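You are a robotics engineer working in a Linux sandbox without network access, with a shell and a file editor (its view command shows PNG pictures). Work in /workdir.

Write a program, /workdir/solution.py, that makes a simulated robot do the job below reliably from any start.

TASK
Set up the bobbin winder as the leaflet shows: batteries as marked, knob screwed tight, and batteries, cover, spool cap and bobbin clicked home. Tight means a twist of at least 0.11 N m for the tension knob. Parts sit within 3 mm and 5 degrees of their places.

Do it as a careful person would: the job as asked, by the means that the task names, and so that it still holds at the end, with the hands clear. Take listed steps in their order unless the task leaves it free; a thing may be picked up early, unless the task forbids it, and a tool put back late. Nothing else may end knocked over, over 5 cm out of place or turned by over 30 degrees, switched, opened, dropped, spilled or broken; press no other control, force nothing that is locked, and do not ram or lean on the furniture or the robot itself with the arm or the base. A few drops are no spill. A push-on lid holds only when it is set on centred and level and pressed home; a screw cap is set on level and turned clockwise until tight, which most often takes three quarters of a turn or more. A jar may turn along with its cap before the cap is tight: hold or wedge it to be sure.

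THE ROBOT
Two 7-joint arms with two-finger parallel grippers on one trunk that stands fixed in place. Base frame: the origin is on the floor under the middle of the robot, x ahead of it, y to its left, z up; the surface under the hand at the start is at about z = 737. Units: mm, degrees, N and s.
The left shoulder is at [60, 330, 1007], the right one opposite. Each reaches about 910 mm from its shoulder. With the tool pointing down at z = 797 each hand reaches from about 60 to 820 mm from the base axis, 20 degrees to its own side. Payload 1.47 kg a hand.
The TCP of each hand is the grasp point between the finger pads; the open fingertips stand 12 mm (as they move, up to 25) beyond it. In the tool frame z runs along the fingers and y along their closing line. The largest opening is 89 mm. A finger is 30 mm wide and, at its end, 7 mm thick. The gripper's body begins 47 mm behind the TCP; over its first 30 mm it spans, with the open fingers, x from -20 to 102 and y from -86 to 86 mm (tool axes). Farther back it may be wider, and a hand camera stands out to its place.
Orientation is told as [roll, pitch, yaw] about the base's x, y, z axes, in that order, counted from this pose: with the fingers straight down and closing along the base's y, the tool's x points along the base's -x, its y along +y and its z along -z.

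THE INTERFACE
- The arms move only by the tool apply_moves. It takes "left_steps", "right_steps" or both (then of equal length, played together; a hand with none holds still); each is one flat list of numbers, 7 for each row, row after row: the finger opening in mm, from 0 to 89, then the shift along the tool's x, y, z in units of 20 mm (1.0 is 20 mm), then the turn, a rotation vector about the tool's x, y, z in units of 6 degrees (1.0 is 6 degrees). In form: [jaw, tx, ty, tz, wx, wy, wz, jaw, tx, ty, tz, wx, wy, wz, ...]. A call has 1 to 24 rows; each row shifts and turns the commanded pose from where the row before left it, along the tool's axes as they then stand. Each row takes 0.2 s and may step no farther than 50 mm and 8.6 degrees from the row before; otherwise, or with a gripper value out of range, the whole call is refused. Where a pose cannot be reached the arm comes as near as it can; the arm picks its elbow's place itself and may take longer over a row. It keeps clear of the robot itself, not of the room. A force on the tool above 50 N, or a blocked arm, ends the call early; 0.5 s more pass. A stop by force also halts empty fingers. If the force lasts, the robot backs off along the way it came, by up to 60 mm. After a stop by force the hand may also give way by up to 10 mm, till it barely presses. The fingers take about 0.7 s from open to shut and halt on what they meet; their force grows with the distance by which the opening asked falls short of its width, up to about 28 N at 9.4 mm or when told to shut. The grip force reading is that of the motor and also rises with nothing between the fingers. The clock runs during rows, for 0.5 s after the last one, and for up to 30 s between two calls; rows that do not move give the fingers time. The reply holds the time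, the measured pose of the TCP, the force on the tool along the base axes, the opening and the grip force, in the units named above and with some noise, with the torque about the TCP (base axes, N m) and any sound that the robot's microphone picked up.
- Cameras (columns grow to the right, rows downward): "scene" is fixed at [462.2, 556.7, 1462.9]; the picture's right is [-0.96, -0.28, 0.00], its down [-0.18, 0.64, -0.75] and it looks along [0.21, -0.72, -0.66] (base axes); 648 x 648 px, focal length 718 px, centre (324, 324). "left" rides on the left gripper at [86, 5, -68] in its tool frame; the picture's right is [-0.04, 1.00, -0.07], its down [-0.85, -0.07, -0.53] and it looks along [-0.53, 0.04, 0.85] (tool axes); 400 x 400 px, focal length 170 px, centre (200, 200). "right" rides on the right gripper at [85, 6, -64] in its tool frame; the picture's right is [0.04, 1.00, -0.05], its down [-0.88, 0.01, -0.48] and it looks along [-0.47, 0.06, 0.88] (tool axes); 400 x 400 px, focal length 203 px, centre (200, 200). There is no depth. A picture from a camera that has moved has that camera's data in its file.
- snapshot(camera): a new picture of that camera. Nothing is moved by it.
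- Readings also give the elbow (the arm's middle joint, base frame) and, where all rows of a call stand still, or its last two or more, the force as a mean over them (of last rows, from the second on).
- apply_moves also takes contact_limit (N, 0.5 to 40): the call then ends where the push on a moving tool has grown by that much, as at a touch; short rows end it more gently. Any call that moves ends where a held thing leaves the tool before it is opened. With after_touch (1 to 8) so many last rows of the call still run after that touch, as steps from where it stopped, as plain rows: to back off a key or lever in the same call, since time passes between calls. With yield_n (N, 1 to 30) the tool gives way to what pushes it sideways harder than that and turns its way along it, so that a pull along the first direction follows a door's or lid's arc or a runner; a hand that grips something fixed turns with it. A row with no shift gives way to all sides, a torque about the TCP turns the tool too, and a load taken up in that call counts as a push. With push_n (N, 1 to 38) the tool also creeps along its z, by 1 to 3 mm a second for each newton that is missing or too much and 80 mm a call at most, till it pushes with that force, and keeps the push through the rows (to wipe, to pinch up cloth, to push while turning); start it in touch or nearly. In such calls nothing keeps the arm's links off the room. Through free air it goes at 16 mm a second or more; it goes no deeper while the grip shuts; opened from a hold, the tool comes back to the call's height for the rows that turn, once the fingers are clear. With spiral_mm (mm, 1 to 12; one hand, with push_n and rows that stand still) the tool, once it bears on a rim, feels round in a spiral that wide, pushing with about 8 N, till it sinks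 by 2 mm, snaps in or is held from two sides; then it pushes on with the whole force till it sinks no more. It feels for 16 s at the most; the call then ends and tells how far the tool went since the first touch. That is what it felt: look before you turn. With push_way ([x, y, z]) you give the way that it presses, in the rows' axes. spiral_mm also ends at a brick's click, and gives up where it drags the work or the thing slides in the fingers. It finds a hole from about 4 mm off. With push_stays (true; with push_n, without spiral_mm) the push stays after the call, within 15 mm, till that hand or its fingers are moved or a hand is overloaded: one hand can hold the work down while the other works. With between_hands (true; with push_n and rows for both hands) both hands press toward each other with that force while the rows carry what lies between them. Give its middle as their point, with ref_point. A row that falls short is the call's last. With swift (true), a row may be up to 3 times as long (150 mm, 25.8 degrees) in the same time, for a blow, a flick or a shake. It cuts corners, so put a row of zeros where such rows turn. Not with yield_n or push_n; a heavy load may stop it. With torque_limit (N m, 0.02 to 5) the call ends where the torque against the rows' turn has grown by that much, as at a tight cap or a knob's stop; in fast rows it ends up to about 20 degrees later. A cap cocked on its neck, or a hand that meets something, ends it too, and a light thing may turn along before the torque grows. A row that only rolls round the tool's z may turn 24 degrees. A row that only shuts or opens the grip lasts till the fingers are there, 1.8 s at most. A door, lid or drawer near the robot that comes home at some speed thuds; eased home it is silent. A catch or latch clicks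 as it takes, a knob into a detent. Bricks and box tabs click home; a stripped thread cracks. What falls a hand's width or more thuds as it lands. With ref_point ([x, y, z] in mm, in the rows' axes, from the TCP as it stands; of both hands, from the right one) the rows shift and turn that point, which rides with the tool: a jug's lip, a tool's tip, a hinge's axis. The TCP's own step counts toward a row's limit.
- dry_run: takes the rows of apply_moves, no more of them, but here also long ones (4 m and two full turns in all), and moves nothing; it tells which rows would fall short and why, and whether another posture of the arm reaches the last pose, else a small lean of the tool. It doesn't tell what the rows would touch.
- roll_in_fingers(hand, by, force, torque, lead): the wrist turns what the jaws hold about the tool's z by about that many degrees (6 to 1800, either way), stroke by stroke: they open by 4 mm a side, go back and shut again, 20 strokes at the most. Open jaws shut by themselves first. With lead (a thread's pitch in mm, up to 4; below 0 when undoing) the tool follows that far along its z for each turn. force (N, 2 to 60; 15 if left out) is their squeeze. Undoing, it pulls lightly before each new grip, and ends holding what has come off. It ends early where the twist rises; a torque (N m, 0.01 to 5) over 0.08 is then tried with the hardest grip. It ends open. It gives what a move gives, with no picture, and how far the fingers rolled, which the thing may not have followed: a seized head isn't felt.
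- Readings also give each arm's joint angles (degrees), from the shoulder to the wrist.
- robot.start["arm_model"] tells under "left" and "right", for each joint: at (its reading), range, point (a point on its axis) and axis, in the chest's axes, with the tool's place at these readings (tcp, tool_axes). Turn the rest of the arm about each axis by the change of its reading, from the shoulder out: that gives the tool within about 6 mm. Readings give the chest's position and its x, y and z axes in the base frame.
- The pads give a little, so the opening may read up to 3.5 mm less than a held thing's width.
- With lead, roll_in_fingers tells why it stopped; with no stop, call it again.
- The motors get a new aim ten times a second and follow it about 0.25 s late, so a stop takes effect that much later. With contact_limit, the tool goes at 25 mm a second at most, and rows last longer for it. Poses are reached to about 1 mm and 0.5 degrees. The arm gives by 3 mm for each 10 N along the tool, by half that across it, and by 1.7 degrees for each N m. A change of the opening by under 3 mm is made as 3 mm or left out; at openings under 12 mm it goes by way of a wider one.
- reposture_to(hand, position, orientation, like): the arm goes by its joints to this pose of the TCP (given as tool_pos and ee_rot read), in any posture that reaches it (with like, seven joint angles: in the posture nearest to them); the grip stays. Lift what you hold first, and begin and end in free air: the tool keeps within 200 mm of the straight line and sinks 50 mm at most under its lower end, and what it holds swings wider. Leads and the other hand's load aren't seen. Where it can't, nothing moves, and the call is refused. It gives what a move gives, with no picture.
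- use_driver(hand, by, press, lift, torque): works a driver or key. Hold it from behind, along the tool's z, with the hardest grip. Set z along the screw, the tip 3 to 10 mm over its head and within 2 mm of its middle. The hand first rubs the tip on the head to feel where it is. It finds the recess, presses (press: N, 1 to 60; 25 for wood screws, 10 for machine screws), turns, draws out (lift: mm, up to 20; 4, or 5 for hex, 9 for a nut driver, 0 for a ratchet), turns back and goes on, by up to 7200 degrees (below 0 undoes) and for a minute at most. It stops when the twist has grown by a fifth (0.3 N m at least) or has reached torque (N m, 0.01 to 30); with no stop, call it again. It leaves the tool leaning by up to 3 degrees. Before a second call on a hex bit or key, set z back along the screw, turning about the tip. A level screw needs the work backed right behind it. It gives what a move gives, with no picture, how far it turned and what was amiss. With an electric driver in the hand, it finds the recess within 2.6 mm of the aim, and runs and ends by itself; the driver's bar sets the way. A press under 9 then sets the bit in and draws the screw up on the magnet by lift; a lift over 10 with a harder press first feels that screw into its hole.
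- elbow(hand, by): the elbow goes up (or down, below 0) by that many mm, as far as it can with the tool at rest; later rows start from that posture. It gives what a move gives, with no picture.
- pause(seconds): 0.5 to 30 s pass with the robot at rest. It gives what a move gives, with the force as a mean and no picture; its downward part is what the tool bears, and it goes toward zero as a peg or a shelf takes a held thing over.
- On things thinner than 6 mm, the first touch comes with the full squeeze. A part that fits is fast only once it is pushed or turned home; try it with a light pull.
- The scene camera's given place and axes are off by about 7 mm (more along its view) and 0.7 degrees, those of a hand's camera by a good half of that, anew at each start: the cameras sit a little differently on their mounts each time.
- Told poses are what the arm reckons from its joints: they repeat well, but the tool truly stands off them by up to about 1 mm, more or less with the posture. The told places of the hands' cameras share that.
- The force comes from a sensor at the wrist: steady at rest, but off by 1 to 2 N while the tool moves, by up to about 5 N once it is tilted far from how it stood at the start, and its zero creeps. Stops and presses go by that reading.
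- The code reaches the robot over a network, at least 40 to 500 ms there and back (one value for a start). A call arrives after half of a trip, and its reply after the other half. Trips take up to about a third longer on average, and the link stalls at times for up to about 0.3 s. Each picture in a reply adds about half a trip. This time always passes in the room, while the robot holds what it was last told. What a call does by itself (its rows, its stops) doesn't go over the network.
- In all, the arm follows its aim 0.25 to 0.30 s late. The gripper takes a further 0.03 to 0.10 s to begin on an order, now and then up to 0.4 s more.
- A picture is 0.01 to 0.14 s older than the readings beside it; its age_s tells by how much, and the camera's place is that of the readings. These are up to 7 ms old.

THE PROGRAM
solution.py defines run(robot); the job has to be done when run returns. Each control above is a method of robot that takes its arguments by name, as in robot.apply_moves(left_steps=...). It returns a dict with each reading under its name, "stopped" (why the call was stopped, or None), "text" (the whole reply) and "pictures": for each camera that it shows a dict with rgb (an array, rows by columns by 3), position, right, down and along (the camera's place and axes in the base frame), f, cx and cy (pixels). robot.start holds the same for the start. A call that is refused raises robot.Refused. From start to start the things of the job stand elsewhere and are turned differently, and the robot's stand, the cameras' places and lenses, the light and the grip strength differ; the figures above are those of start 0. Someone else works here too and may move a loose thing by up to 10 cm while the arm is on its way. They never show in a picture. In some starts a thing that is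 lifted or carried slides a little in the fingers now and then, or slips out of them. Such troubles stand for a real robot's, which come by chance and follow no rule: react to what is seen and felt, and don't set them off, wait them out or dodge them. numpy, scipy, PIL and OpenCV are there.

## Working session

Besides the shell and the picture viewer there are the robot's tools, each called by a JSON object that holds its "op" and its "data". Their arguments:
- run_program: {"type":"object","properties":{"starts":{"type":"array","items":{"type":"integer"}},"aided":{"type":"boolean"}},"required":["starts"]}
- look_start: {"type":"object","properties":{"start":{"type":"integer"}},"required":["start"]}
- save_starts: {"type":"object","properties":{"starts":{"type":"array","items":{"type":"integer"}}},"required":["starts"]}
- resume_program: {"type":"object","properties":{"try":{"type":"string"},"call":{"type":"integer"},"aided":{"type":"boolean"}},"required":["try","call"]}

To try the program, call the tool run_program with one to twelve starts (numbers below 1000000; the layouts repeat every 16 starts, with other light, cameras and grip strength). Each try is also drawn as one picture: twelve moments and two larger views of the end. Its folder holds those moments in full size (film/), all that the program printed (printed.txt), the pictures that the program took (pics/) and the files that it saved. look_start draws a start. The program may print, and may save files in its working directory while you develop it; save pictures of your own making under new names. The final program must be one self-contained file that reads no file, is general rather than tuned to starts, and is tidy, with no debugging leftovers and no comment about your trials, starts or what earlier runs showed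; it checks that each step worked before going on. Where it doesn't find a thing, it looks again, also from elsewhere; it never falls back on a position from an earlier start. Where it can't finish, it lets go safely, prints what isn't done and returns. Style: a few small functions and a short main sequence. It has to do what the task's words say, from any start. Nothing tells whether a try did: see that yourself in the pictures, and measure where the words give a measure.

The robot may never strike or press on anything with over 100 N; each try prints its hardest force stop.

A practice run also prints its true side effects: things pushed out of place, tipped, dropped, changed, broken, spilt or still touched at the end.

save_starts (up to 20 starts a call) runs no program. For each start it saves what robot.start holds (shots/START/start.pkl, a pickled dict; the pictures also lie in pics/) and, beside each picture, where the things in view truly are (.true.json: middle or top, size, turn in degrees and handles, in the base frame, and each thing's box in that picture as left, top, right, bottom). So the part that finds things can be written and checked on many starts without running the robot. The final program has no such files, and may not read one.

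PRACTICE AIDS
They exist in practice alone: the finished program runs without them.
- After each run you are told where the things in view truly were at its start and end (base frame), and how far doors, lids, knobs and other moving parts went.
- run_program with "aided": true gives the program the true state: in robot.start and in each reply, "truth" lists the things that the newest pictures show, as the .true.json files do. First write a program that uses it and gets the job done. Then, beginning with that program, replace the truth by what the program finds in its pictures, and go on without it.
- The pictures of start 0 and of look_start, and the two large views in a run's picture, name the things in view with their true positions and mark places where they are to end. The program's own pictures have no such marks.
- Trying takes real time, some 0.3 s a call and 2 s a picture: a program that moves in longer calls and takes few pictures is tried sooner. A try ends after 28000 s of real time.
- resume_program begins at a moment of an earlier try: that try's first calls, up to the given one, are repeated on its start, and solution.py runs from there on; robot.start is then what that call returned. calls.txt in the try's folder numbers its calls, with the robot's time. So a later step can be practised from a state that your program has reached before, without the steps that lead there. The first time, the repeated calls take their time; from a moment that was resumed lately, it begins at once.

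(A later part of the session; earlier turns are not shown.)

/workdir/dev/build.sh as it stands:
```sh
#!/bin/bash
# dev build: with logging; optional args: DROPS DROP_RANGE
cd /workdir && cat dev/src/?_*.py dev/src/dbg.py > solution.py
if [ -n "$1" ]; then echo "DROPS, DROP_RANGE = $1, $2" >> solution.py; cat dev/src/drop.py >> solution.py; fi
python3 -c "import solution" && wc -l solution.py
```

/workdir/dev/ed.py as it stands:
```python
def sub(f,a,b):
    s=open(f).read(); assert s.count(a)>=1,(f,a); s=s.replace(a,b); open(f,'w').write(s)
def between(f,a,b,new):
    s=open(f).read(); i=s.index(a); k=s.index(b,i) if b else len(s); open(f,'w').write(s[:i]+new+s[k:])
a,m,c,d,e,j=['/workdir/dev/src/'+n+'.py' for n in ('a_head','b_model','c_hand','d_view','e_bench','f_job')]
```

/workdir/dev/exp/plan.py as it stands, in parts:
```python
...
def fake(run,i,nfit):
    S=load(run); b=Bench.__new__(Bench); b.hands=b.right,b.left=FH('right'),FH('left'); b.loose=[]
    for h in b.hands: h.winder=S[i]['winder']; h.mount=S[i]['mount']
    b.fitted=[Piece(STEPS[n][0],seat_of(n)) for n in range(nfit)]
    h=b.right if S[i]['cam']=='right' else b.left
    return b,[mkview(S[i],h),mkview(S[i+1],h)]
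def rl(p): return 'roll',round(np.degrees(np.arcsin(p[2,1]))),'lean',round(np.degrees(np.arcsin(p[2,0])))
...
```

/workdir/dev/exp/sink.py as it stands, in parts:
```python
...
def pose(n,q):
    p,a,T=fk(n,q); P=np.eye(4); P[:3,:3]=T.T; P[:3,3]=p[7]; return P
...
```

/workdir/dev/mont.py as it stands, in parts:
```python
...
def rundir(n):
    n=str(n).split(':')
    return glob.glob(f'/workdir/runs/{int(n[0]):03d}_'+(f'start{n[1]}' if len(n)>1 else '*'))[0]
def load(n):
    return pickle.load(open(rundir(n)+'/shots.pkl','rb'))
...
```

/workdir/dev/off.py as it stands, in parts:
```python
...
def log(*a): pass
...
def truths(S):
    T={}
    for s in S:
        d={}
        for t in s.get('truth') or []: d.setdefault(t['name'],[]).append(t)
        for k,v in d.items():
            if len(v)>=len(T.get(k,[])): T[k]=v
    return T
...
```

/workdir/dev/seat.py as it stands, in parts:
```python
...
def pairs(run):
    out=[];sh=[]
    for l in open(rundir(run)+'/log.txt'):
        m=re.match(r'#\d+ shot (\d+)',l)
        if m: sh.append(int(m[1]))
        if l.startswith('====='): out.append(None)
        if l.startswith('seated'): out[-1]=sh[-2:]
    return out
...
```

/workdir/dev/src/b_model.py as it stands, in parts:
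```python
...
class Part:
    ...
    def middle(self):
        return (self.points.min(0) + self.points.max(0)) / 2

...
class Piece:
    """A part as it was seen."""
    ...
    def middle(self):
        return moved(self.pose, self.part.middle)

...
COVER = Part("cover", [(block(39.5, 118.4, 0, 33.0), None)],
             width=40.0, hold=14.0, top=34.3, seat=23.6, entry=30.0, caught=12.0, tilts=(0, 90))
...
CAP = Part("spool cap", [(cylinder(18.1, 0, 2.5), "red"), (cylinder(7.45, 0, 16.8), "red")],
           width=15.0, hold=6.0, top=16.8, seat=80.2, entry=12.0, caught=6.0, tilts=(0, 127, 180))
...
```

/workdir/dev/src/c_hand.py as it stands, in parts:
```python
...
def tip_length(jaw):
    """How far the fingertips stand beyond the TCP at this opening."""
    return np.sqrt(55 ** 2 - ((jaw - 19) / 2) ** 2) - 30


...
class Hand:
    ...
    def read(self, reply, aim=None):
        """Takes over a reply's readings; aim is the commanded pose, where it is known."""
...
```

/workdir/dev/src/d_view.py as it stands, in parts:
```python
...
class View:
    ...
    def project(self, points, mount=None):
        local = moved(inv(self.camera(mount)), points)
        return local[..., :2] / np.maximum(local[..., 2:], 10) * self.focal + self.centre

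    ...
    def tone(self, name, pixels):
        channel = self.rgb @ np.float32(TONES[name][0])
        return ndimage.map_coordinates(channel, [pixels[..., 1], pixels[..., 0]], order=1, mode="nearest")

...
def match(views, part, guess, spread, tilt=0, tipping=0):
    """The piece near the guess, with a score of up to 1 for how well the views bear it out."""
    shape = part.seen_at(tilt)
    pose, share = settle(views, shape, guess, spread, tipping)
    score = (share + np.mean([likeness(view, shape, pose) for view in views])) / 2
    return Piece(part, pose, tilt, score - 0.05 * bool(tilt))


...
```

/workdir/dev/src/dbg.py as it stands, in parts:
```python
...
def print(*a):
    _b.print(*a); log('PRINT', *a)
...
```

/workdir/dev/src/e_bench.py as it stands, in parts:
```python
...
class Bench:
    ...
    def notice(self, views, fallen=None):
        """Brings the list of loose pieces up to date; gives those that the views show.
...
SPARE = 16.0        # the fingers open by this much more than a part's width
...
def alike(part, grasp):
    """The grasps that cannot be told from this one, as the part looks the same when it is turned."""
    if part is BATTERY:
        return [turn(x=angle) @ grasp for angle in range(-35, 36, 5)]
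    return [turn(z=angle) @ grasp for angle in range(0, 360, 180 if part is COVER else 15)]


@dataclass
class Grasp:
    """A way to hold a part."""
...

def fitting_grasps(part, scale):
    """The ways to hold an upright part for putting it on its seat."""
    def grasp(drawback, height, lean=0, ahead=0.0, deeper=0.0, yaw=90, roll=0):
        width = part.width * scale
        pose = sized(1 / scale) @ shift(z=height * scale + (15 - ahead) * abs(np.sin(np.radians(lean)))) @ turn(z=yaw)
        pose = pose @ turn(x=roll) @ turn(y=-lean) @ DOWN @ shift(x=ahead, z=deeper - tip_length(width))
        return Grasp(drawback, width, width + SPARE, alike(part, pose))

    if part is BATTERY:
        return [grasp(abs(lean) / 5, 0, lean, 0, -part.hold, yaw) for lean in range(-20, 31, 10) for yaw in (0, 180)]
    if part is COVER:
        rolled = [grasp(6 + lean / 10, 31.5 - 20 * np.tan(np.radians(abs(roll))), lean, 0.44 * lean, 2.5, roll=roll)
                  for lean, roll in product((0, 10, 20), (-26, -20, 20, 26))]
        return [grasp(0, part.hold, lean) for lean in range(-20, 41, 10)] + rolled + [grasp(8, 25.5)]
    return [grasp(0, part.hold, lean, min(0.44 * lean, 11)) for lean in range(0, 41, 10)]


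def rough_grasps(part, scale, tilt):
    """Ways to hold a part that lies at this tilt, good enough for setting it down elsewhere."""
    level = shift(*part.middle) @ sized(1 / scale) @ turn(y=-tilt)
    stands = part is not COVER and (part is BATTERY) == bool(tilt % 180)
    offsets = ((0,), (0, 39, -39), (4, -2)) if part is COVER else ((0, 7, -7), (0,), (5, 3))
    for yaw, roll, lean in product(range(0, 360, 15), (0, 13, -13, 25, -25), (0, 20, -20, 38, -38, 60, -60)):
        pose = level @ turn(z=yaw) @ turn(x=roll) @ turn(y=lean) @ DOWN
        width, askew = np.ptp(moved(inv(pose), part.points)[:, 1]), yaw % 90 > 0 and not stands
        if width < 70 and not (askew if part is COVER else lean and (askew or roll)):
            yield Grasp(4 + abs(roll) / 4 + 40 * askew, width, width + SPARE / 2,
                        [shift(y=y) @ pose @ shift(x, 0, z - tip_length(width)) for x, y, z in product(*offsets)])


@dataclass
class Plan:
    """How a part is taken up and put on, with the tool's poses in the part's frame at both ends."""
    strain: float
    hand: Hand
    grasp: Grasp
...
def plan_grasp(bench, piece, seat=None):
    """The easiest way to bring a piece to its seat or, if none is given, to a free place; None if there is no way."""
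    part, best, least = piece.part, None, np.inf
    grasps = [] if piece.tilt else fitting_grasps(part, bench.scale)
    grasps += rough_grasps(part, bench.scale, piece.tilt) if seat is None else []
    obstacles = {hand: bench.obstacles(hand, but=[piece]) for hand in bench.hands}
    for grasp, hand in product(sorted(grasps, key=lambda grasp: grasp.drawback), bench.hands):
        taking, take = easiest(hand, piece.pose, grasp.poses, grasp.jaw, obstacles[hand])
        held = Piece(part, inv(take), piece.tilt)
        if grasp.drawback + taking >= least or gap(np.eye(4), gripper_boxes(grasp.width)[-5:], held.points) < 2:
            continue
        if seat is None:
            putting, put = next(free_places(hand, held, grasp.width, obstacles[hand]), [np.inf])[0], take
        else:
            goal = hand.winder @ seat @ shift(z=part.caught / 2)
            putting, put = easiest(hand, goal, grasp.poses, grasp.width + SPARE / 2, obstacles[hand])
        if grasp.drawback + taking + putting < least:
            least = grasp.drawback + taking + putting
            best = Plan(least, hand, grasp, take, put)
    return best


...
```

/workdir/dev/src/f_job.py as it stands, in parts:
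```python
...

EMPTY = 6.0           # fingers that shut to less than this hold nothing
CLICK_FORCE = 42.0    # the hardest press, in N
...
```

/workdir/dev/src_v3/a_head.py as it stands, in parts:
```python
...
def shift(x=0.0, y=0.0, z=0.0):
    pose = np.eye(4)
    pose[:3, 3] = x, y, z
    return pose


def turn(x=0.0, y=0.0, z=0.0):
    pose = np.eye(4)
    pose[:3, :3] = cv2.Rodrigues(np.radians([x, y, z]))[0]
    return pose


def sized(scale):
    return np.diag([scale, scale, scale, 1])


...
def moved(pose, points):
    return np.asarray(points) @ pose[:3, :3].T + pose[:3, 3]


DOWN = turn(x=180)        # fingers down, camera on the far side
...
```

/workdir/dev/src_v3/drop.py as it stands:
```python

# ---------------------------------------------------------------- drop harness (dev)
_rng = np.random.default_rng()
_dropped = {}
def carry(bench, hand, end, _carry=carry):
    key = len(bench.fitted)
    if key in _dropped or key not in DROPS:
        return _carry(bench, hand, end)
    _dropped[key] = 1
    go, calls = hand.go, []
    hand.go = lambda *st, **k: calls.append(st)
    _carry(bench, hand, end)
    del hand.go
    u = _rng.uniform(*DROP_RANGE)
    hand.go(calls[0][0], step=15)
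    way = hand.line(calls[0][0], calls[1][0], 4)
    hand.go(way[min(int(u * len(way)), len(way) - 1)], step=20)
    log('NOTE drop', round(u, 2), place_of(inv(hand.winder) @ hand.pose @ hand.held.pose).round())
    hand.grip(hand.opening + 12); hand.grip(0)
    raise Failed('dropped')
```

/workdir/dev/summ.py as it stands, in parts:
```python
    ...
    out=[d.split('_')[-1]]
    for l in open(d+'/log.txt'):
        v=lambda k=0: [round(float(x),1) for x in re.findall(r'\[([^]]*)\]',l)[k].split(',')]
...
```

{"op": "run_program", "data": {"starts": [44,47,49,50,51], "aided": true}}

```text
start 44: the program ran to its end; ended at 1361 s after 720 calls; force stops 0; side effects: none; picture: runs/022_start44/film.png
truly, at the start (base frame, mm): large thread spool middle [711.0, -307.0, 777.0], turned 19.0 degrees; battery middle [740.0, 77.0, 762.0], turned 169.0 degrees; battery middle [756.0, 159.0, 762.0], turned 170.0 degrees; battery cover middle [843.0, 123.0, 766.0], turned 42.0 degrees; tension knob middle [641.0, -268.0, 758.0], turned 132.0 degrees; spool cap middle [698.0, -376.0, 757.0], turned 26.0 degrees; large bobbin middle [621.0, -389.0, 754.0], turned -75.0 degrees; orange thread reel middle [631.0, 640.0, 757.0], turned -101.0 degrees; bobbin winder middle [683.0, -110.0, 797.0], turned -101.0 degrees
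truly, at the end (base frame, mm): large thread spool middle [661.0, -32.0, 804.0], turned 30.0 degrees; battery cover middle [714.0, -115.0, 792.0], turned 80.0 degrees; tension knob middle [646.0, -100.0, 794.0], turned -94.0 degrees; spool cap middle [660.0, -32.0, 842.0], turned 36.0 degrees; large bobbin middle [639.0, -170.0, 796.0], turned -94.0 degrees; bobbin winder middle [681.0, -109.0, 797.0], turned -100.0 degrees; green-edged project board middle [702.0, -114.0, 745.0], turned -101.0 degrees

start 47: the program ran to its end; ended at 1139 s after 523 calls; force stops 0; side effects: none; picture: runs/022_start47/film.png
truly, at the start (base frame, mm): large thread spool middle [710.0, -294.0, 778.0], turned -143.0 degrees; battery middle [668.0, 106.0, 765.0], turned 177.0 degrees; battery middle [673.0, 191.0, 765.0], turned -3.0 degrees; battery cover middle [762.0, 158.0, 769.0], turned 174.0 degrees; tension knob middle [620.0, -352.0, 761.0], turned 84.0 degrees; spool cap middle [694.0, -361.0, 761.0], turned -52.0 degrees; large bobbin middle [625.0, -281.0, 758.0], turned -160.0 degrees; orange thread reel middle [482.0, 644.0, 762.0], turned -93.0 degrees; case middle [691.0, 657.0, 770.0], turned -93.0 degrees; bobbin winder middle [637.0, -91.0, 796.0], turned -93.0 degrees; green-edged project board middle [655.0, -93.0, 750.0], turned -93.0 degrees
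truly, at the end (base frame, mm): large thread spool middle [611.0, -25.0, 802.0], turned -113.0 degrees; battery cover middle [667.0, -94.0, 791.0], turned 86.0 degrees; tension knob middle [606.0, -87.0, 794.0], turned -161.0 degrees; spool cap middle [621.0, -119.0, 785.0], turned 77.0 degrees; large bobbin middle [625.0, -281.0, 758.0], turned -160.0 degrees; bobbin winder middle [637.0, -92.0, 796.0], turned -94.0 degrees; green-edged project board middle [656.0, -92.0, 750.0], turned -93.0 degrees
Not fitted: spool cap, bobbin; the spool cap is out of reach

start 49: the program ran to its end; ended at 994 s after 514 calls; force stops 0; side effects: none; picture: runs/022_start49/film.png
truly, at the start (base frame, mm): large thread spool middle [734.0, -202.0, 773.0], turned 47.0 degrees; battery middle [629.0, 186.0, 759.0], turned 3.0 degrees; battery middle [625.0, 269.0, 759.0], turned 3.0 degrees; battery cover middle [716.0, 242.0, 763.0], turned 23.0 degrees; tension knob middle [636.0, -267.0, 755.0], turned -127.0 degrees; spool cap middle [716.0, -271.0, 755.0], turned 65.0 degrees; large bobbin middle [611.0, -202.0, 752.0], turned -126.0 degrees; bobbin winder middle [620.0, -11.0, 791.0], turned -87.0 degrees; green-edged project board middle [638.0, -10.0, 744.0], turned -87.0 degrees
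truly, at the end (base frame, mm): large thread spool middle [586.0, 54.0, 798.0], turned 30.0 degrees; battery middle [652.0, -36.0, 786.0], turned -86.0 degrees; battery cover middle [651.0, -10.0, 786.0], turned 93.0 degrees; tension knob middle [588.0, -11.0, 789.0], turned 103.0 degrees; spool cap middle [586.0, 53.0, 833.0], turned 97.0 degrees; large bobbin middle [595.0, -74.0, 790.0], turned -145.0 degrees; bobbin winder middle [620.0, -12.0, 791.0], turned -87.0 degrees; green-edged project board middle [639.0, -10.0, 744.0], turned -87.0 degrees; pattern binder middle [878.0, -498.0, 908.0], turned -79.0 degrees

start 50: the program ran to its end; ended at 965 s after 510 calls; force stops 0; side effects: none; picture: runs/022_start50/film.png
truly, at the start (base frame, mm): large thread spool middle [701.0, -297.0, 767.0], turned -165.0 degrees; battery middle [664.0, 100.0, 752.0], turned 176.0 degrees; battery middle [670.0, 184.0, 752.0], turned 176.0 degrees; battery cover middle [762.0, 142.0, 757.0], turned -109.0 degrees; tension knob middle [613.0, -259.0, 748.0], turned 86.0 degrees; spool cap middle [691.0, -355.0, 748.0], turned 162.0 degrees; large bobbin middle [603.0, -377.0, 745.0], turned -108.0 degrees; bobbin winder middle [632.0, -94.0, 787.0], turned -94.0 degrees; green-edged project board middle [651.0, -95.0, 736.0], turned -94.0 degrees
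truly, at the end (base frame, mm): large thread spool middle [604.0, -20.0, 794.0], turned -147.0 degrees; battery cover middle [665.0, -97.0, 782.0], turned -94.0 degrees; tension knob middle [598.0, -90.0, 785.0], turned -93.0 degrees; spool cap middle [615.0, -59.0, 773.0], turned -174.0 degrees; large bobbin middle [603.0, -377.0, 745.0], turned -108.0 degrees; bobbin winder middle [632.0, -95.0, 787.0], turned -94.0 degrees; green-edged project board middle [651.0, -95.0, 736.0], turned -94.0 degrees
Not fitted: spool cap, bobbin; the spool cap is out of reach

start 51: the program ran to its end; ended at 1121 s after 596 calls; force stops 0; side effects: none; picture: runs/022_start51/film.png
truly, at the start (base frame, mm): large thread spool middle [747.0, -170.0, 780.0], turned 9.0 degrees; battery middle [641.0, 229.0, 765.0], turned -174.0 degrees; battery middle [633.0, 313.0, 765.0], turned 6.0 degrees; battery cover middle [747.0, 274.0, 769.0], turned -68.0 degrees; tension knob middle [662.0, -159.0, 761.0], turned -59.0 degrees; spool cap middle [757.0, -244.0, 761.0], turned 87.0 degrees; large bobbin middle [650.0, -227.0, 758.0], turned 72.0 degrees; bobbin winder middle [642.0, 30.0, 799.0], turned -84.0 degrees; green-edged project board middle [660.0, 32.0, 749.0], turned -84.0 degrees
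truly, at the end (base frame, mm): large thread spool middle [602.0, 97.0, 806.0], turned 25.0 degrees; battery cover middle [673.0, 33.0, 794.0], turned -84.0 degrees; tension knob middle [607.0, 30.0, 796.0], turned 41.0 degrees; spool cap middle [605.0, -11.0, 785.0], turned 35.0 degrees; large bobbin middle [650.0, -227.0, 758.0], turned 72.0 degrees; bobbin winder middle [642.0, 30.0, 799.0], turned -84.0 degrees; green-edged project board middle [661.0, 32.0, 749.0], turned -84.0 degrees
Not fitted: spool cap, bobbin; the spool cap is not between the fingers
```

```bash
cd /workdir && sed -i "s/\[:70\]+'>')/.replace('stopped in row','row').replace('the held thing left the tool','SLIP')[:44]+'>')/" dev/summ.py; python3 dev/summ.py 22 44 47 49 50 51 | grep -v "^  batt" | cut -c1-900
```

```text
start44 
  cove R13 <set down [-50, -210, 0] [-7, -37, -11]> R3 t1.6 d1.3 *snap p-0.8 
  knob R2 <drop 0.62 [-24, -57, 69]> <! dropped> @[-4,-12,33]t180 <hollow 0.14 0.15> <hollow 0.1 0.18> R24 h0.52 <set down [-57, -206, 13] [-36, -41, -41]> R19 <set down [-50, -170, 0] [-11, -54, -11]> <hollow 0.97 0.97> R2 t4.8 d4.7 p4.5 k1.5 k-0.5 p-0.6 
  spoo R2 t0.4 d0.4 p0.3 
  cap R3 <drop 0.65 [0, -39, 106]> <! dropped> @[-159,-20,1]t0 R3 h0.52 T[-2.5,-2.1,-8.4] T[-3.4,-1.5,-8.6] t19.9 S[-1.6,0.9,9.5] d9.3 t13.7 S[-0.8,1.3,9.4] d9.3 t14.6 S[-1.7,1.6,9.2] d9.0 <! the spool cap does not go on> <set down [-50, -170, -0] [-0, 0, 19]> @[-52,-169,8]t0 R3 t10.6 d0.9 *snap p-0.3 
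  bobb R2 <drop 0.59 [-22, -145, 67]> <! dropped> @[-21,-146,6]t0 R2 t12.2 d1.2 *snap p-0.1 cpu 67.82
start47 
  cove L7 h0.15 T[-0.5,-70.9,-0.1] L7 t1.5 d1.3 *snap p-0.9 
  knob R2 <drop 0.58 [-20, -112, 70]> <! dropped> @[-20,-148,8]t180 <hollow 0.34 0.23> <hollow 0.2 0.32> R19 <set down [-57, -286, 13] [-21, -31, 146]> R18 <set down [-50, -170, 0] [-2, -37, -4]> <hollow 0.95 0.95> <hollow 0.91 0.93> R2 w0.65 t4.8 d4.8 p5.1 k2.3 k1.2 k1.3 p-0.6 
  spoo R2 t23.5 d0.4 p0.5 
  cap R3 <drop 0.75 [-4, -15, 107]> <! dropped> @[-15,-30,34]t128 <! the spool cap is out of reach> @[-15,-30,34]t128 <! the spool cap is out of reach> @[-15,-30,34]t128 <! the spool cap is out of reach> @[-15,-30,34]t128 <! the spool cap is out of reach> @[-15,-30,34]t128 <! the spool cap is out of reach> @[-15,-30,34]t128 <! the spool cap is out of reach> @[-15,-30,34]t128 <! the spool cap is out of reach> @[-15,-30,34]t128 <! the spool cap is out of reach> <PRINT Not fitted: spool cap, bobbin; the spo> cpu 77.85
start49 
  cove L4 t1.4 d1.3 *snap p-0.6 
  knob R2 <drop 0.51 [-15, -126, 69]> <! dropped> @[-17,-126,8]t0 <hollow 0.96 0.96> <hollow 0.93 0.95> R3 t6.6 d6.5 p6.2 k4.4 k3.1 k1.7 p-0.5 
  spoo R2 t0.2 d0.0 p0.1 
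  cap R3 <drop 0.58 [17, -70, 107]> <! dropped> @[18,-154,8]t0 R3 t9.4 d0.4 *snap p-0.4 
  bobb R2 h0.0 T[-67.0,-23.4,-0.7] R2 <drop 0.63 [-53, -119, 67]> <! dropped> @[-54,-118,5]t0 R4 t11.0 d0.9 *snap p-0.2 cpu 33.56
start50 
  cove L14 t14.6 d1.3 *snap p-0.5 
  knob R2 <drop 0.79 [-28, -31, 68]> <! dropped> @[-30,-21,32]t0 <hollow 0.9 0.96> <hollow 0.96 0.96> R6 <set down [-50, -170, 0] [0, 0, -4]> <hollow 0.96 0.96> R2 t6.5 d6.5 p6.2 k4.5 k1.6 k0.9 p-0.5 
  spoo R2 t0.0 d0.0 p0.1 
  cap R3 <drop 0.87 [-19, 33, 106]> *thud <! dropped> @[-18,33,32]t0 <! the spool cap is out of reach> @[-18,33,32]t0 <! the spool cap is out of reach> @[-18,33,32]t0 <! the spool cap is out of reach> @[-18,33,32]t0 <! the spool cap is out of reach> @[-18,33,32]t0 <! the spool cap is out of reach> @[-18,33,32]t0 <! the spool cap is out of reach> @[-18,33,32]t0 <! the spool cap is out of reach> @[-18,33,32]t0 <! the spool cap is out of reach> <PRINT Not fitted: spool cap, bobbin; the spo> cpu 64.85
start51 
  cove L4 t20.6 d1.3 *snap p-0.3 
  knob R2 <drop 0.5 [-16, -90, 68]> <! dropped> @[6,-134,9]t180 <hollow 0.42 0.36> <hollow 0.24 0.35> R20 <set down [-57, -206, 13] [-15, -34, 156]> R18 T[-3.1,1.2,-0.4] <set down [-50, -170, 0] [6, -55, 6]> <hollow 0.95 0.95> R2 t5.5 d5.3 p5.4 k2.1 k-0.0 k-0.1 p-0.2 
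  spoo R2 h0.55 t46.3 d0.3 p0.7 
  cap R3 <drop 0.71 [2, -32, 105]> <! dropped> @[-40,-36,32]t179 R3 <! the spool cap is not between the fingers> @[-40,-36,32]t179 R3 <! the spool cap is not between the fingers> @[-40,-36,32]t179 R4 <! the spool cap is not between the fingers> @[-40,-36,32]t179 R4 <! the spool cap is not between the fingers> @[-40,-36,32]t179 R3 <! the spool cap is not between the fingers> @[-40,-36,32]t179 R3 <! the spool cap is not between the fingers> @[-40,-36,32]t179 R4 <! the spool cap is not between the fingers> @[-40,-36,32]t179 R4 <! the spool cap is not between the fingers> <PRINT Not fitted: spool cap, bobbin; the spo> cpu 80.28
```

```bash
cd /workdir/dev && cat > /tmp/e4.py <<'EOF'
from ed import *
sub(e,'def fitting_grasps(part, scale):','def fitting_grasps(part, scale, spare):')
sub(e,'return Grasp(drawback, width, width + SPARE, alike(part, pose))','return Grasp(drawback, width, width + (SPARE if roll else spare), alike(part, pose))')
sub(e,'fitting_grasps(part, bench.scale)','fitting_grasps(part, bench.scale, SPARE / 2 if seat is None else SPARE)')
sub(d,'''    return Piece(part, pose, tilt, score - 0.05 * bool(tilt))
''','''    if part is CAP:   # its outline is the same either way up, but the dark end of its bore is the upper one
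        foot, head = sum(view.tone("white", view.project(moved(pose, [(0, 0, 1), (0, 0, CAP.top)]))) for view in views)
        score -= 0.15 * ((foot < head) != bool(tilt))
    return Piece(part, pose, tilt, score - 0.05 * bool(tilt))
''')
EOF
PYTHONPATH=. python3 /tmp/e4.py; cat > exp/cap.py <<'EOF'
from plan import *
import re
for run in ('20:43','20:40','20:41','21:50','22:47','22:50','22:51','22:49','21:48','19:35'):
    L=open(rundir(run)+'/log.txt').read(); L=L[L.index('===== spool cap'):]; L=L[L.index('TROUBLE'):]
    i=int(re.findall(r'shot (\d+)',L)[2])
    b,V=fake(run,i,5); T=truths(load(run)[:i+2])['spool cap'][0]
    P=[p for p in b.notice(V,CAP) if p.part is CAP]; p=P[0]
    print(run,T['centre'],T['tilt'],[(p.middle.round(1),p.tilt,round(float(p.score),2)) for p in P],sum(view.tone("white", view.project(moved(p.pose, [(0, 0, 1), (0, 0, CAP.top)]))) for view in V))
    pl=plan_grasp(b,p); print('    ',pl and (pl.hand.name,round(pl.strain),round(pl.grasp.width),rl(p.pose@pl.take)))
EOF
cd exp; python3 cap.py
```

```text
20:43 [692.0, -109.0, 749.0] 180 [(array([ 691. , -108.2,  749.2]), 180, 0.91)] [ 43.89 132.6 ]
     ('right', 12, 37, ('roll', 0, 'lean', 0))
20:40 [608.0, -83.0, 751.0] 129 [(array([607.8, -83.4, 751.4]), 127, 0.91)] [ 31.46 102.99]
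     ('left', 95, 32, ('roll', 0, 'lean', 0))
20:41 [628.0, -7.0, 779.0] 129 [(array([626.7,  -8.3, 779.4]), 127, 0.75)] [ 57.7  123.41]
     None
21:50 [618.0, -117.0, 775.0] 129 [(array([ 618. , -117.4,  775.9]), 127, 0.81)] [ 70.06 105.85]
     None
22:47 [621.0, -119.0, 785.0] 128 [(array([ 621.2, -119.7,  784.3]), 127, 0.88)] [50.85 89.2 ]
     None
22:50 [615.0, -59.0, 773.0] 0 [(array([613.9, -59.2, 757. ]), 180, 0.69)] [135.31 166.86]
     None
22:51 [605.0, -11.0, 785.0] 179 [(array([604.9, -10.8, 785.5]), 180, 0.9)] [ 40.14 126.66]
     ('right', 13, 37, ('roll', 1, 'lean', -1))
22:49 [644.0, -161.0, 755.0] 0 [(array([ 645. , -160.8,  755.4]), 0, 0.91)] [162.7  162.69]
     ('right', 2, 15, ('roll', 0, 'lean', 0))
21:48 [709.0, -261.0, 754.0] 0 [(array([ 708.9, -262.2,  753.8]), 0, 0.95)] [147.42 146.73]
     ('right', 2, 15, ('roll', 0, 'lean', 0))
19:35 [698.0, -117.0, 761.0] 0 [(array([ 698.6, -116.9,  761.5]), 0, 0.78)] [169.85 172.16]
     ('right', 2, 15, ('roll', 0, 'lean', 0))
```

```bash
cd /workdir/dev && cat > /tmp/e5.py <<'EOF'
from ed import *
sub(d,'''    if part is CAP:   # its outline is the same either way up, but the dark end of its bore is the upper one''','''    if part is CAP:   # its outline is the same either way up, but only its underside has a dark bore''')
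sub(d,'((foot < head) != bool(tilt))','((foot < 0.75 * head) != bool(tilt))')
between(e,'def rough_grasps','@dataclass\nclass Plan','''def rough_grasps(part, scale, tilt):
    """Ways to hold a part that lies at this tilt, good enough for setting it down elsewhere.

    A cap that lies aslant is pinched by its raised rim.
    """
    points = part.points[part.points[:, 0] < -8] if part is CAP and tilt % 180 else part.points
    level = shift(*(points.min(0) + points.max(0)) / 2) @ sized(1 / scale) @ turn(y=-tilt)
    narrow, wide = sorted(np.ptp(moved(inv(level), points)[:, :2], axis=0))
    offsets = ((0,), (0, 39, -39), (4, -2)) if part is COVER else ((0, 7, -7), (0,), (5, 3))
    for yaw, roll, lean in product(range(0, 360, 15), (0, 13, -13, 25, -25), (0, 20, -20, 38, -38, 60, -60)):
        pose = level @ turn(z=yaw) @ turn(x=roll) @ turn(y=lean) @ DOWN
        width, askew = np.ptp(moved(inv(pose), points)[:, 1]), yaw % 90 > 0 and wide > narrow + 1
        if width < 2.6 * narrow and not (askew if part is COVER else lean and (askew or roll)):
            yield Grasp(4 + abs(roll) / 4 + 40 * askew, width, width + SPARE / 2,
                        [shift(y=y) @ pose @ shift(x, 0, z - tip_length(width)) for x, y, z in product(*offsets)])


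''')
sub(j,'EMPTY = 6.0 ','EMPTY = 1.0 ')
EOF
PYTHONPATH=. python3 /tmp/e5.py; cd exp; sed -i 's/^    pl=plan_grasp.*/    chain(b,p,5)/' cap.py; python3 cap.py
```

```text
20:43 [692.0, -109.0, 749.0] 180 [(array([ 691. , -108.2,  749.2]), 180, 0.91)] [ 43.89 132.6 ]
   right 11.9 w 37 take roll 0 lean 0 put roll 0 lean 53 6.2 127 sec 9.2
   right 36.3 w 4 take roll -25 lean 0 put roll 56 lean 0 21.6 0 sec 4.3
   direct
20:40 [608.0, -83.0, 751.0] 129 [(array([607.8, -83.4, 751.4]), 127, 0.91)] [ 31.46 102.99]
   left 60.3 w 7 take roll 0 lean 20 put roll 1 lean 8 46.6 127 sec 7.9
   left 35.7 w 4 take roll 25 lean 0 put roll -56 lean 0 21.5 0 sec 5.9
   direct
20:41 [628.0, -7.0, 779.0] 129 [(array([626.7,  -8.3, 779.4]), 127, 0.75)] [ 57.7  123.41]
   right 57.0 w 7 take roll -1 lean 1 put roll 0 lean 0 45.8 127 sec 7.9
   right 36.1 w 4 take roll 25 lean 0 put roll -56 lean 0 22.2 0 sec 6.8
   direct
21:50 [618.0, -117.0, 775.0] 129 [(array([ 618. , -117.4,  775.9]), 127, 0.81)] [ 70.06 105.85]
   right 37.9 w 4 take roll -26 lean -5 put roll 56 lean 0 21.4 0 sec 6.0
   direct
22:47 [621.0, -119.0, 785.0] 128 [(array([ 621.2, -119.7,  784.3]), 127, 0.88)] [50.85 89.2 ]
   right 54.2 w 6 take roll 1 lean 0 put roll 0 lean 0 46.2 127 sec 8.3
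   right 36.0 w 4 take roll -25 lean 0 put roll 56 lean 0 21.4 0 sec 6.4
   direct
22:50 [615.0, -59.0, 773.0] 0 [(array([615. , -58.5, 772.2]), 0, 0.74)] [133.89 142.63]
   right 5.7 w 16 take roll -4 lean -3 put roll 0 lean 0 0.7 0 sec 5.1
   direct
22:51 [605.0, -11.0, 785.0] 179 [(array([604.9, -10.8, 785.5]), 180, 0.9)] [ 40.14 126.66]
   right 13.4 w 37 take roll 1 lean -1 put roll 0 lean 53 6.6 127 sec 11.4
   right 36.1 w 4 take roll -25 lean 0 put roll 56 lean 0 21.6 0 sec 5.6
   direct
22:49 [644.0, -161.0, 755.0] 0 [(array([ 644.9, -160.8,  755.4]), 0, 0.91)] [162.55 162.75]
   direct
21:48 [709.0, -261.0, 754.0] 0 [(array([ 708.9, -262.2,  753.8]), 0, 0.95)] [147.42 146.73]
   direct
19:35 [698.0, -117.0, 761.0] 0 [(array([ 698.6, -116.9,  761.5]), 0, 0.93)] [169.85 172.16]
   direct
```

```bash
cd /workdir; dev/build.sh "(2,5)" "(0.62,0.9)"
```

```text
1287 solution.py
```

{"op": "run_program", "data": {"starts": [52,53,54,55,56,57], "aided": true}}

```text
start 52: the program ran to its end; ended at 2168 s after 1137 calls; force stops 0; side effects: none; picture: runs/023_start52/film.png
truly, at the start (base frame, mm): large thread spool middle [743.0, -180.0, 766.0], turned 168.0 degrees; battery middle [702.0, 223.0, 752.0], turned 175.0 degrees; battery middle [709.0, 306.0, 752.0], turned -5.0 degrees; battery cover middle [803.0, 251.0, 756.0], turned 12.0 degrees; tension knob middle [640.0, -157.0, 749.0], turned -26.0 degrees; spool cap middle [723.0, -231.0, 748.0], turned 100.0 degrees; large bobbin middle [608.0, -206.0, 745.0], turned -135.0 degrees; orange thread reel middle [534.0, 772.0, 749.0], turned -95.0 degrees; case middle [743.0, 778.0, 757.0], turned -95.0 degrees
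truly, at the end (base frame, mm): large thread spool middle [642.0, 99.0, 790.0], turned -165.0 degrees; battery cover middle [695.0, 29.0, 779.0], turned -95.0 degrees; tension knob middle [634.0, 38.0, 781.0], turned 16.0 degrees; spool cap middle [642.0, 99.0, 823.0], turned -3.0 degrees; large bobbin middle [632.0, -24.0, 782.0], turned -122.0 degrees; bobbin winder middle [665.0, 32.0, 783.0], turned -95.0 degrees; pattern binder middle [847.0, -510.0, 890.0], turned -105.0 degrees; green-edged project board middle [684.0, 30.0, 737.0], turned -95.0 degrees

start 53: the program ran to its end; ended at 543 s after 332 calls; force stops 0; side effects: none; picture: runs/023_start53/film.png
truly, at the start (base frame, mm): large thread spool middle [760.0, -229.0, 783.0], turned -113.0 degrees; battery middle [755.0, 165.0, 768.0], turned 172.0 degrees; battery middle [767.0, 249.0, 768.0], turned -8.0 degrees; battery cover middle [869.0, 185.0, 773.0], turned -80.0 degrees; tension knob middle [661.0, -207.0, 764.0], turned 58.0 degrees; spool cap middle [766.0, -302.0, 764.0], turned 76.0 degrees; large bobbin middle [639.0, -282.0, 761.0], turned -62.0 degrees; orange thread reel middle [611.0, 717.0, 764.0], turned -98.0 degrees; bobbin winder middle [708.0, -28.0, 803.0], turned -98.0 degrees
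truly, at the end (base frame, mm): large thread spool middle [760.0, -229.0, 783.0], turned -113.0 degrees; battery middle [745.0, -5.0, 797.0], turned -97.0 degrees; battery middle [737.0, -61.0, 797.0], turned -97.0 degrees; battery cover middle [831.0, 25.0, 773.0], turned -78.0 degrees; tension knob middle [661.0, -207.0, 764.0], turned 58.0 degrees; spool cap middle [766.0, -302.0, 764.0], turned 76.0 degrees; large bobbin middle [639.0, -282.0, 761.0], turned -62.0 degrees; bobbin winder middle [708.0, -28.0, 803.0], turned -98.0 degrees
Not fitted: cover, tension knob, spool, spool cap, bobbin; the cover is out of reach

start 54: the program ran to its end; ended at 523 s after 261 calls; force stops 0; side effects: bw cover is still touched; picture: runs/023_start54/film.png
truly, at the start (base frame, mm): large thread spool middle [739.0, -205.0, 768.0], turned 166.0 degrees; battery middle [714.0, 196.0, 754.0], turned -9.0 degrees; battery middle [725.0, 279.0, 754.0], turned -7.0 degrees; battery cover middle [821.0, 219.0, 758.0], turned 68.0 degrees; tension knob middle [617.0, -185.0, 750.0], turned -142.0 degrees; spool cap middle [712.0, -291.0, 749.0], turned -61.0 degrees; large bobbin middle [608.0, -265.0, 746.0], turned -20.0 degrees; orange thread reel middle [566.0, 749.0, 750.0], turned -97.0 degrees; bobbin winder middle [671.0, 5.0, 787.0], turned -97.0 degrees
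truly, at the end (base frame, mm): large thread spool middle [739.0, -205.0, 768.0], turned 166.0 degrees; battery middle [706.0, 28.0, 781.0], turned -98.0 degrees; battery middle [700.0, -25.0, 781.0], turned -97.0 degrees; battery cover middle [704.0, 3.0, 816.0], turned 83.0 degrees; tension knob middle [617.0, -185.0, 750.0], turned -142.0 degrees; large bobbin middle [608.0, -265.0, 746.0], turned -20.0 degrees; bobbin winder middle [672.0, 5.0, 787.0], turned -97.0 degrees; green-edged project board middle [690.0, 3.0, 738.0], turned -97.0 degrees; bobbin winder leaflet middle [977.0, 4.0, 865.0], turned -98.0 degrees
Not fitted: cover, tension knob, spool, spool cap, bobbin; there is no room on the board
The hands cannot be taken clear: there is no room on the board

start 55: the program ran to its end; ended at 2285 s after 1209 calls; force stops 0; side effects: none; picture: runs/023_start55/film.png
truly, at the start (base frame, mm): large thread spool middle [722.0, -263.0, 783.0], turned 56.0 degrees; battery middle [656.0, 153.0, 769.0], turned 1.0 degrees; battery middle [655.0, 241.0, 769.0], turned 1.0 degrees; battery cover middle [736.0, 213.0, 773.0], turned -107.0 degrees; tension knob middle [640.0, -227.0, 765.0], turned 174.0 degrees; spool cap middle [734.0, -352.0, 765.0], turned 122.0 degrees; large bobbin middle [654.0, -309.0, 762.0], turned 3.0 degrees; orange thread reel middle [432.0, 672.0, 766.0], turned -89.0 degrees; case middle [640.0, 699.0, 773.0], turned -89.0 degrees; bobbin winder middle [640.0, -51.0, 802.0], turned -89.0 degrees
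truly, at the end (base frame, mm): large thread spool middle [722.0, -263.0, 783.0], turned 56.0 degrees; battery middle [671.0, -24.0, 796.0], turned -89.0 degrees; battery middle [671.0, -77.0, 796.0], turned -89.0 degrees; battery cover middle [591.0, -333.0, 781.0], turned -148.0 degrees; tension knob middle [640.0, -227.0, 765.0], turned 174.0 degrees; spool cap middle [734.0, -352.0, 765.0], turned 122.0 degrees; large bobbin middle [657.0, -309.0, 762.0], turned 4.0 degrees; bobbin winder middle [640.0, -51.0, 802.0], turned -89.0 degrees; green-edged project board middle [659.0, -51.0, 754.0], turned -89.0 degrees
Not fitted: cover, tension knob, spool, spool cap, bobbin; the cover cannot be taken up

start 56: the program ran to its end; ended at 537 s after 310 calls; force stops 0; side effects: none; picture: runs/023_start56/film.png
truly, at the start (base frame, mm): large thread spool middle [754.0, -207.0, 767.0], turned 102.0 degrees; battery middle [747.0, 181.0, 753.0], turned -8.0 degrees; battery middle [760.0, 264.0, 753.0], turned -10.0 degrees; battery cover middle [847.0, 195.0, 757.0], turned -95.0 degrees; tension knob middle [643.0, -194.0, 749.0], turned -21.0 degrees; spool cap middle [728.0, -288.0, 748.0], turned -179.0 degrees; large bobbin middle [637.0, -259.0, 745.0], turned 14.0 degrees; orange thread reel middle [616.0, 737.0, 750.0], turned -99.0 degrees
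truly, at the end (base frame, mm): large thread spool middle [754.0, -207.0, 767.0], turned 102.0 degrees; battery middle [724.0, -43.0, 781.0], turned -99.0 degrees; battery middle [733.0, 12.0, 781.0], turned -99.0 degrees; battery cover middle [803.0, 37.0, 760.0], turned -92.0 degrees; tension knob middle [643.0, -194.0, 749.0], turned -21.0 degrees; spool cap middle [728.0, -288.0, 748.0], turned -179.0 degrees; large bobbin middle [637.0, -259.0, 745.0], turned 14.0 degrees; bobbin winder middle [697.0, -10.0, 787.0], turned -99.0 degrees
Not fitted: cover, tension knob, spool, spool cap, bobbin; the cover is out of reach

start 57: the program ran to its end; ended at 1053 s after 564 calls; force stops 0; side effects: none; picture: runs/023_start57/film.png
truly, at the start (base frame, mm): large thread spool middle [738.0, -248.0, 772.0], turned -141.0 degrees; battery middle [658.0, 154.0, 757.0], turned 177.0 degrees; battery middle [659.0, 239.0, 757.0], turned 180.0 degrees; battery cover middle [754.0, 191.0, 762.0], turned 33.0 degrees; tension knob middle [642.0, -225.0, 753.0], turned -17.0 degrees; spool cap middle [711.0, -334.0, 753.0], turned 106.0 degrees; large bobbin middle [637.0, -318.0, 750.0], turned 114.0 degrees; bobbin winder middle [637.0, -44.0, 791.0], turned -90.0 degrees; green-edged project board middle [657.0, -44.0, 741.0], turned -90.0 degrees
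truly, at the end (base frame, mm): large thread spool middle [607.0, 27.0, 798.0], turned -153.0 degrees; battery cover middle [670.0, -44.0, 786.0], turned -91.0 degrees; tension knob middle [604.0, -40.0, 789.0], turned 136.0 degrees; spool cap middle [606.0, 27.0, 834.0], turned 116.0 degrees; large bobbin middle [607.0, -108.0, 790.0], turned 147.0 degrees; bobbin winder middle [638.0, -44.0, 791.0], turned -91.0 degrees; green-edged project board middle [657.0, -44.0, 741.0], turned -90.0 degrees
```

```bash
cd /workdir && python3 dev/summ.py 23 52 53 54 55 56 57 | grep "^start\|^  cove\|^  cap\|<!" | cut -c1-700
```

```text
start52 
  cove L6 <drop 0.63 [65, 89, 84]> <! dropped> @[130,172,17]t180 <hollow 0.74 0.77> <hollow 0.59 0.62> L25 <set down [-42, 184, 20] [-41, 29, -35]> L26 h0.1 T[-16.4,-20.8,-2.8] <hollow 0.54 0.52> L26 <set down [-58, 236, 20] [41, -29, -35]> L27 h0.36 T[20.0,24.8,-2.8] <hollow 0.62 0.79> L24 <set down [-50, 306, 20] [-50, 5, -5]> L26 h0.33 T[-5.1,-31.1,-2.9] <hollow 0.66 0.57> L24 <set down [-50, 306, 20] [-50, 5, -5]> L26 h0.33 T[-3.0,-30.7,-2.9] <hollow 0.66 0.55> L24 <set down [-50, 306, 20] [-50, 5, -5]> L26 h0.34 T[-7.2,-30.4,-2.9] <! the cover cannot be taken up> @[-51,257,17]t180 <hollow 0.66 0.56> L24 <set down [-50, 307, 20] [-50, 5, -5]> L26 h0.33 T[-3.3,-31.1,-2.9] <hollow 0.64 0.5
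  cap R5 <drop 0.82 [-10, 8, 114]> <! dropped> @[-7,19,34]t129 <! the spool cap is out of reach> @[-7,19,34]t129 R57 <! the spool cap is not between the fingers> @[-10,22,34]t129 L56 h0.53 <set down [-53, -176, 16] [0, -0, -35]> L36 h0.16 T[7.1,9.1,-0.7] L52 <set down [-50, 163, 16] [0, -0, -5]> L36 h0.0 T[4.8,28.5,-2.7] L11 <set down [-56, 207, 16] [22, -48, 25]> L36 <set down [-50, 170, 0] [-5, -56, -95]> L3 t9.7 d1.4 *snap p0.6 
start53 
  cove L17 h0.05 T[-20.5,50.2,0.1] L14 <drop 0.84 [42, 40, 82]> <! dropped> @[109,66,17]t180 <hollow 0.71 0.71> <hollow 0.68 0.73> <hollow 0.66 0.57> <! the cover is out of reach> @[109,66,17]t180 <hollow 0.71 0.72> <hollow 0.69 0.73> <hollow 0.68 0.6> <! the cover is out of reach> @[109,66,17]t180 <hollow 0.7 0.75> <hollow 0.67 0.71> <hollow 0.66 0.58> <! the cover is out of reach> @[109,66,17]t180 <hollow 0.71 0.75> <hollow 0.69 0.72> <hollow 0.67 0.58> <! the cover is out of reach> @[109,66,17]t180 <hollow 0.69 0.74> <hollow 0.68 0.72> <hollow 0.64 0.59> <! the cover is out of reach> @[109,66,17]t180 <hollow 0.72 0.74> <hollow 0.68 0.73> <hollow 0.51 0.73> <hollow 0.65 0.57> <! the cover 
start54 
  cove L14 <drop 0.79 [50, 48, 84]> <! dropped> @[140,43,17]t180 <hollow 0.7 0.74> <hollow 0.82 0.77> R23 t30.5 S[3.0,-1.6,30.6] d30.6 t30.7 S[-1.2,7.3,30.4] d30.4 t30.7 S[1.1,0.8,30.9] d30.9 <! the cover does not go on> <! there is no room on the board> <! there is no room on the board> <! there is no room on the board> <! there is no room on the board> <! there is no room on the board> <! there is no room on the board> <! there is no room on the board> <PRINT Not fitted: cover, tension knob, spool> <PRINT The hands cannot be taken clear: there> cpu 18.56
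start55 
  cove L6 <drop 0.88 [38, 28, 84]> <! dropped> @[112,90,17]t180 <hollow 0.76 0.7> <hollow 0.64 0.55> R26 <set down [-66, -290, 20] [0, -50, -89]> R28 h0.1 T[-8.1,-1.1,-0.1] R27 <set down [-50, -290, 0] [1, -55, 91]> <hollow 0.71 0.71> R26 <set down [-66, -250, 20] [0, -50, 91]> R28 h0.35 T[33.0,-1.3,-3.1] <hollow 0.64 0.65> R26 <set down [-58, -276, 20] [-43, -25, 31]> R27 h0.0 T[-2.8,5.9,4.9] R27 h0.35 R27 h0.35 R27 h0.33 <! the cover cannot be taken up> @[-55,-285,25]t90 R27 h0.34 R27 h0.29 R27 h0.28 R27 h0.34 R27 h0.35 R27 h0.26 R27 h0.37 R27 h0.35 R27 h0.2 R27 h0.35 <! the cover cannot be taken up> @[-55,-285,25]t90 R27 h0.31 R27 h0.36 R27 h0.3 R27 h0.26 R27 h0.28 R27 h0.3 R27 h0.35 R27 
start56 
  cove L14 <drop 0.71 [53, 62, 82]> <! dropped> @[94,61,19]t90 <! the cover is out of reach> @[94,61,19]t90 <! the cover is out of reach> @[94,61,19]t90 <! the cover is out of reach> @[94,61,19]t90 <! the cover is out of reach> @[94,61,19]t90 <! the cover is out of reach> @[94,61,19]t90 <! the cover is out of reach> @[94,61,19]t90 <! the cover is out of reach> @[94,61,19]t90 <! the cover is out of reach> <PRINT Not fitted: cover, tension knob, spool> cpu 57.37
start57 
  cove L6 <! row 7 (left hand): SLIP; the commanded pos> @[118,226,18]t0 <hollow 0.97 0.92> <hollow 0.94 0.93> L6 t16.3 d1.3 *snap p-1.0 
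  cap R3 <drop 0.72 [-2, -27, 106]> <! dropped> @[-10,-34,34]t129 L53 <set down [-44, 213, 16] [-0, 0, -60]> L36 h0.0 T[-24.8,-17.7,-2.4] L11 <set down [-57, 290, 16] [-0, -18, -0]> L36 <set down [-50, 170, 0] [-0, -56, -90]> L3 t11.1 d0.5 *snap p-0.2 
```

```bash
cd /workdir && python3 - <<'EOF'
import glob,re,numpy as np
n=0
for d in sorted(glob.glob('runs/0[12]*_start*')):
    if int(d[5:8])<13: continue
    n+=1
    L=open(d+'/log.txt').read().split('\n'); part=None; W=None
    for i,l in enumerate(L):
        if l.startswith('====='): part=l[6:]
        if l.startswith('measure'): W=np.array(eval(re.findall(r'\[[^]]*\]',l)[0]))
        if 'left the tool' in l and l.startswith('#') and not any('TROUBLE' in x for x in L[i-3:i]):
            p=np.array(eval(re.findall(r'\[[^]]*\]',l)[0])); print(d[5:],int(d.split('start')[1])%16,part,(p-W).round())
print(n)
EOF
for s in 52 55; do awk '/===== cover/{f=1} f&&/set down/{g++} g==1' runs/023_start$s/log.txt | head -7 | cut -c1-170; grep -B1 -m1 "NOTE set down" runs/023_start$s/log.txt | head -1| cut -c1-170; done
```

```text
013_start13 13 battery [-76. 301. 118.]
013_start15 15 battery [29. 88. 97.]
013_start4 4 tension knob [-26. -81.  94.]
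013_start6 6 bobbin [ -54. -212.   95.]
017_start20 4 battery [ 33. 133.  90.]
017_start20 4 battery [ 26. -30.  90.]
018_start20 4 cover [ -67. -136.   76.]
019_start34 2 cover [123. 238. 121.]
019_start35 3 spool cap [  41. -113.  139.]
019_start38 6 battery [ 39. 131.  92.]
019_start39 7 cover [ 97. 263. 105.]
020_start41 9 battery [ 21. 197.  96.]
020_start41 9 cover [116. 234. 122.]
020_start45 13 spool [-38. -92. 157.]
021_start46 14 battery [  2. 290. 101.]
021_start46 14 spool cap [  52. -162.  146.]
021_start48 0 battery [ 49. 255.  86.]
021_start48 0 tension knob [ -34. -198.   93.]
021_start49 1 tension knob [-37. 211.  55.]
021_start50 2 spool cap [ -91. -170.   42.]
023_start57 9 cover [113. 233. 125.]
58
NOTE set down [-42.0, 184.0, 20.0] [-41.0, 29.0, -35.0]
#204 t341.0 l apply3  [762.7, 190.0, 799.7] [-25.2, -0.2, 150.3] F [0.2, 0.2, -0.2] M [-0.03, 0.04, 0.0] jaw 42.5 27.8 q [26, 59, -16, 59, -13, 57, -4]
#205 t344.3 l apply13  [615.1, 231.9, 798.7] [50.3, 0.1, 145.0] F [0.1, 0.1, -0.3] M [0.02, 0.02, -0.01] jaw 42.5 27.5 q [-12, 57, 11, 66, 27, 91, -46]
#206 t347.0 l apply10 {'contact_limit': 3.0} [614.8, 231.3, 780.7] [50.2, 0.1, 144.5] F [0.2, 0.1, -0.3] M [0.01, 0.02, -0.01] jaw 42.5 27.2 q [-11, 59, 11, 65, 27, 90, -
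#207 t348.1 l apply2  [614.8, 231.3, 780.8] [50.2, 0.1, 144.5] F [0.2, 0.2, -0.2] M [0.02, 0.02, -0.01] jaw 42.5 27.8 q [-11, 59, 11, 65, 27, 90, -47]
#208 t349.2 l apply1  [614.9, 231.3, 781.0] [50.2, 0.1, 144.5] F [0.1, 0.1, 0.6] M [0.0, 0.01, 0.0] jaw 52.5 0.2 q [-11, 59, 11, 65, 27, 90, -47]
#209 t351.1 l apply6  [634.6, 258.9, 808.7] [50.2, 0.1, 144.5] F [0.3, 0.0, -0.1] M [-0.01, 0.04, -0.03] jaw 52.0 0.1 q [-13, 63, 11, 53, 25, 98, -44]
#203 t334.5 l apply1  [762.9, 189.9, 780.6] [-25.3, -0.2, 150.3] F [0.8, 0.5, 2.1] M [-0.06, 0.05, -0.02] jaw 42.5 27.7 q [26, 61, -16, 59, -13, 56, -3]
NOTE set down [-66.0, -290.0, 20.0] [0.0, -50.0, -89.0]
#205 t405.0 r apply7  [772.3, 8.2, 873.3] [24.9, 0.1, -38.3] F [-0.1, 0.3, 0.0] M [-0.09, -0.01, -0.01] jaw 44.5 28.0 q [13, 60, 19, 51, -5, 48, -118]
#206 t410.8 r apply24  [630.1, -209.5, 874.5] [-22.9, 33.6, 151.5] F [0.5, 0.7, 0.2] M [-0.08, 0.14, -0.05] jaw 43.2 24.0 q [21, 16, -2, 131, 41, -9, -2]
#207 t414.6 r apply14  [571.0, -300.6, 817.4] [-50.0, 0.1, 90.7] F [-0.3, 0.6, -0.1] M [-0.04, 0.02, -0.05] jaw 43.2 23.9 q [-29, 31, 40, 149, 22, -49, 62]
#208 t417.8 r apply11 {'contact_limit': 3.0} [571.5, -300.4, 797.4] [-49.9, 0.0, 90.2] F [-0.3, 0.5, -0.2] M [-0.02, 0.01, -0.04] jaw 43.2 24.3 q [-28, 36, 38, 147, 21, -
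#209 t419.2 r apply2  [571.5, -300.3, 797.5] [-49.9, 0.0, 90.2] F [-0.3, 0.5, -0.2] M [-0.04, 0.01, -0.04] jaw 43.2 23.7 q [-28, 36, 38, 147, 21, -52, 62]
#210 t420.6 r apply1  [571.6, -300.3, 797.5] [-49.9, 0.0, 90.2] F [-0.2, 0.5, 0.2] M [-0.05, 0.0, -0.05] jaw 52.8 0.0 q [-28, 36, 38, 147, 21, -52, 62]
#204 t396.9 r apply1  [771.1, 8.2, 798.0] [25.3, 0.0, -38.2] F [-1.3, 0.0, 2.9] M [-0.07, -0.05, -0.01] jaw 44.5 27.9 q [13, 65, 19, 54, -5, 39, -119]
```

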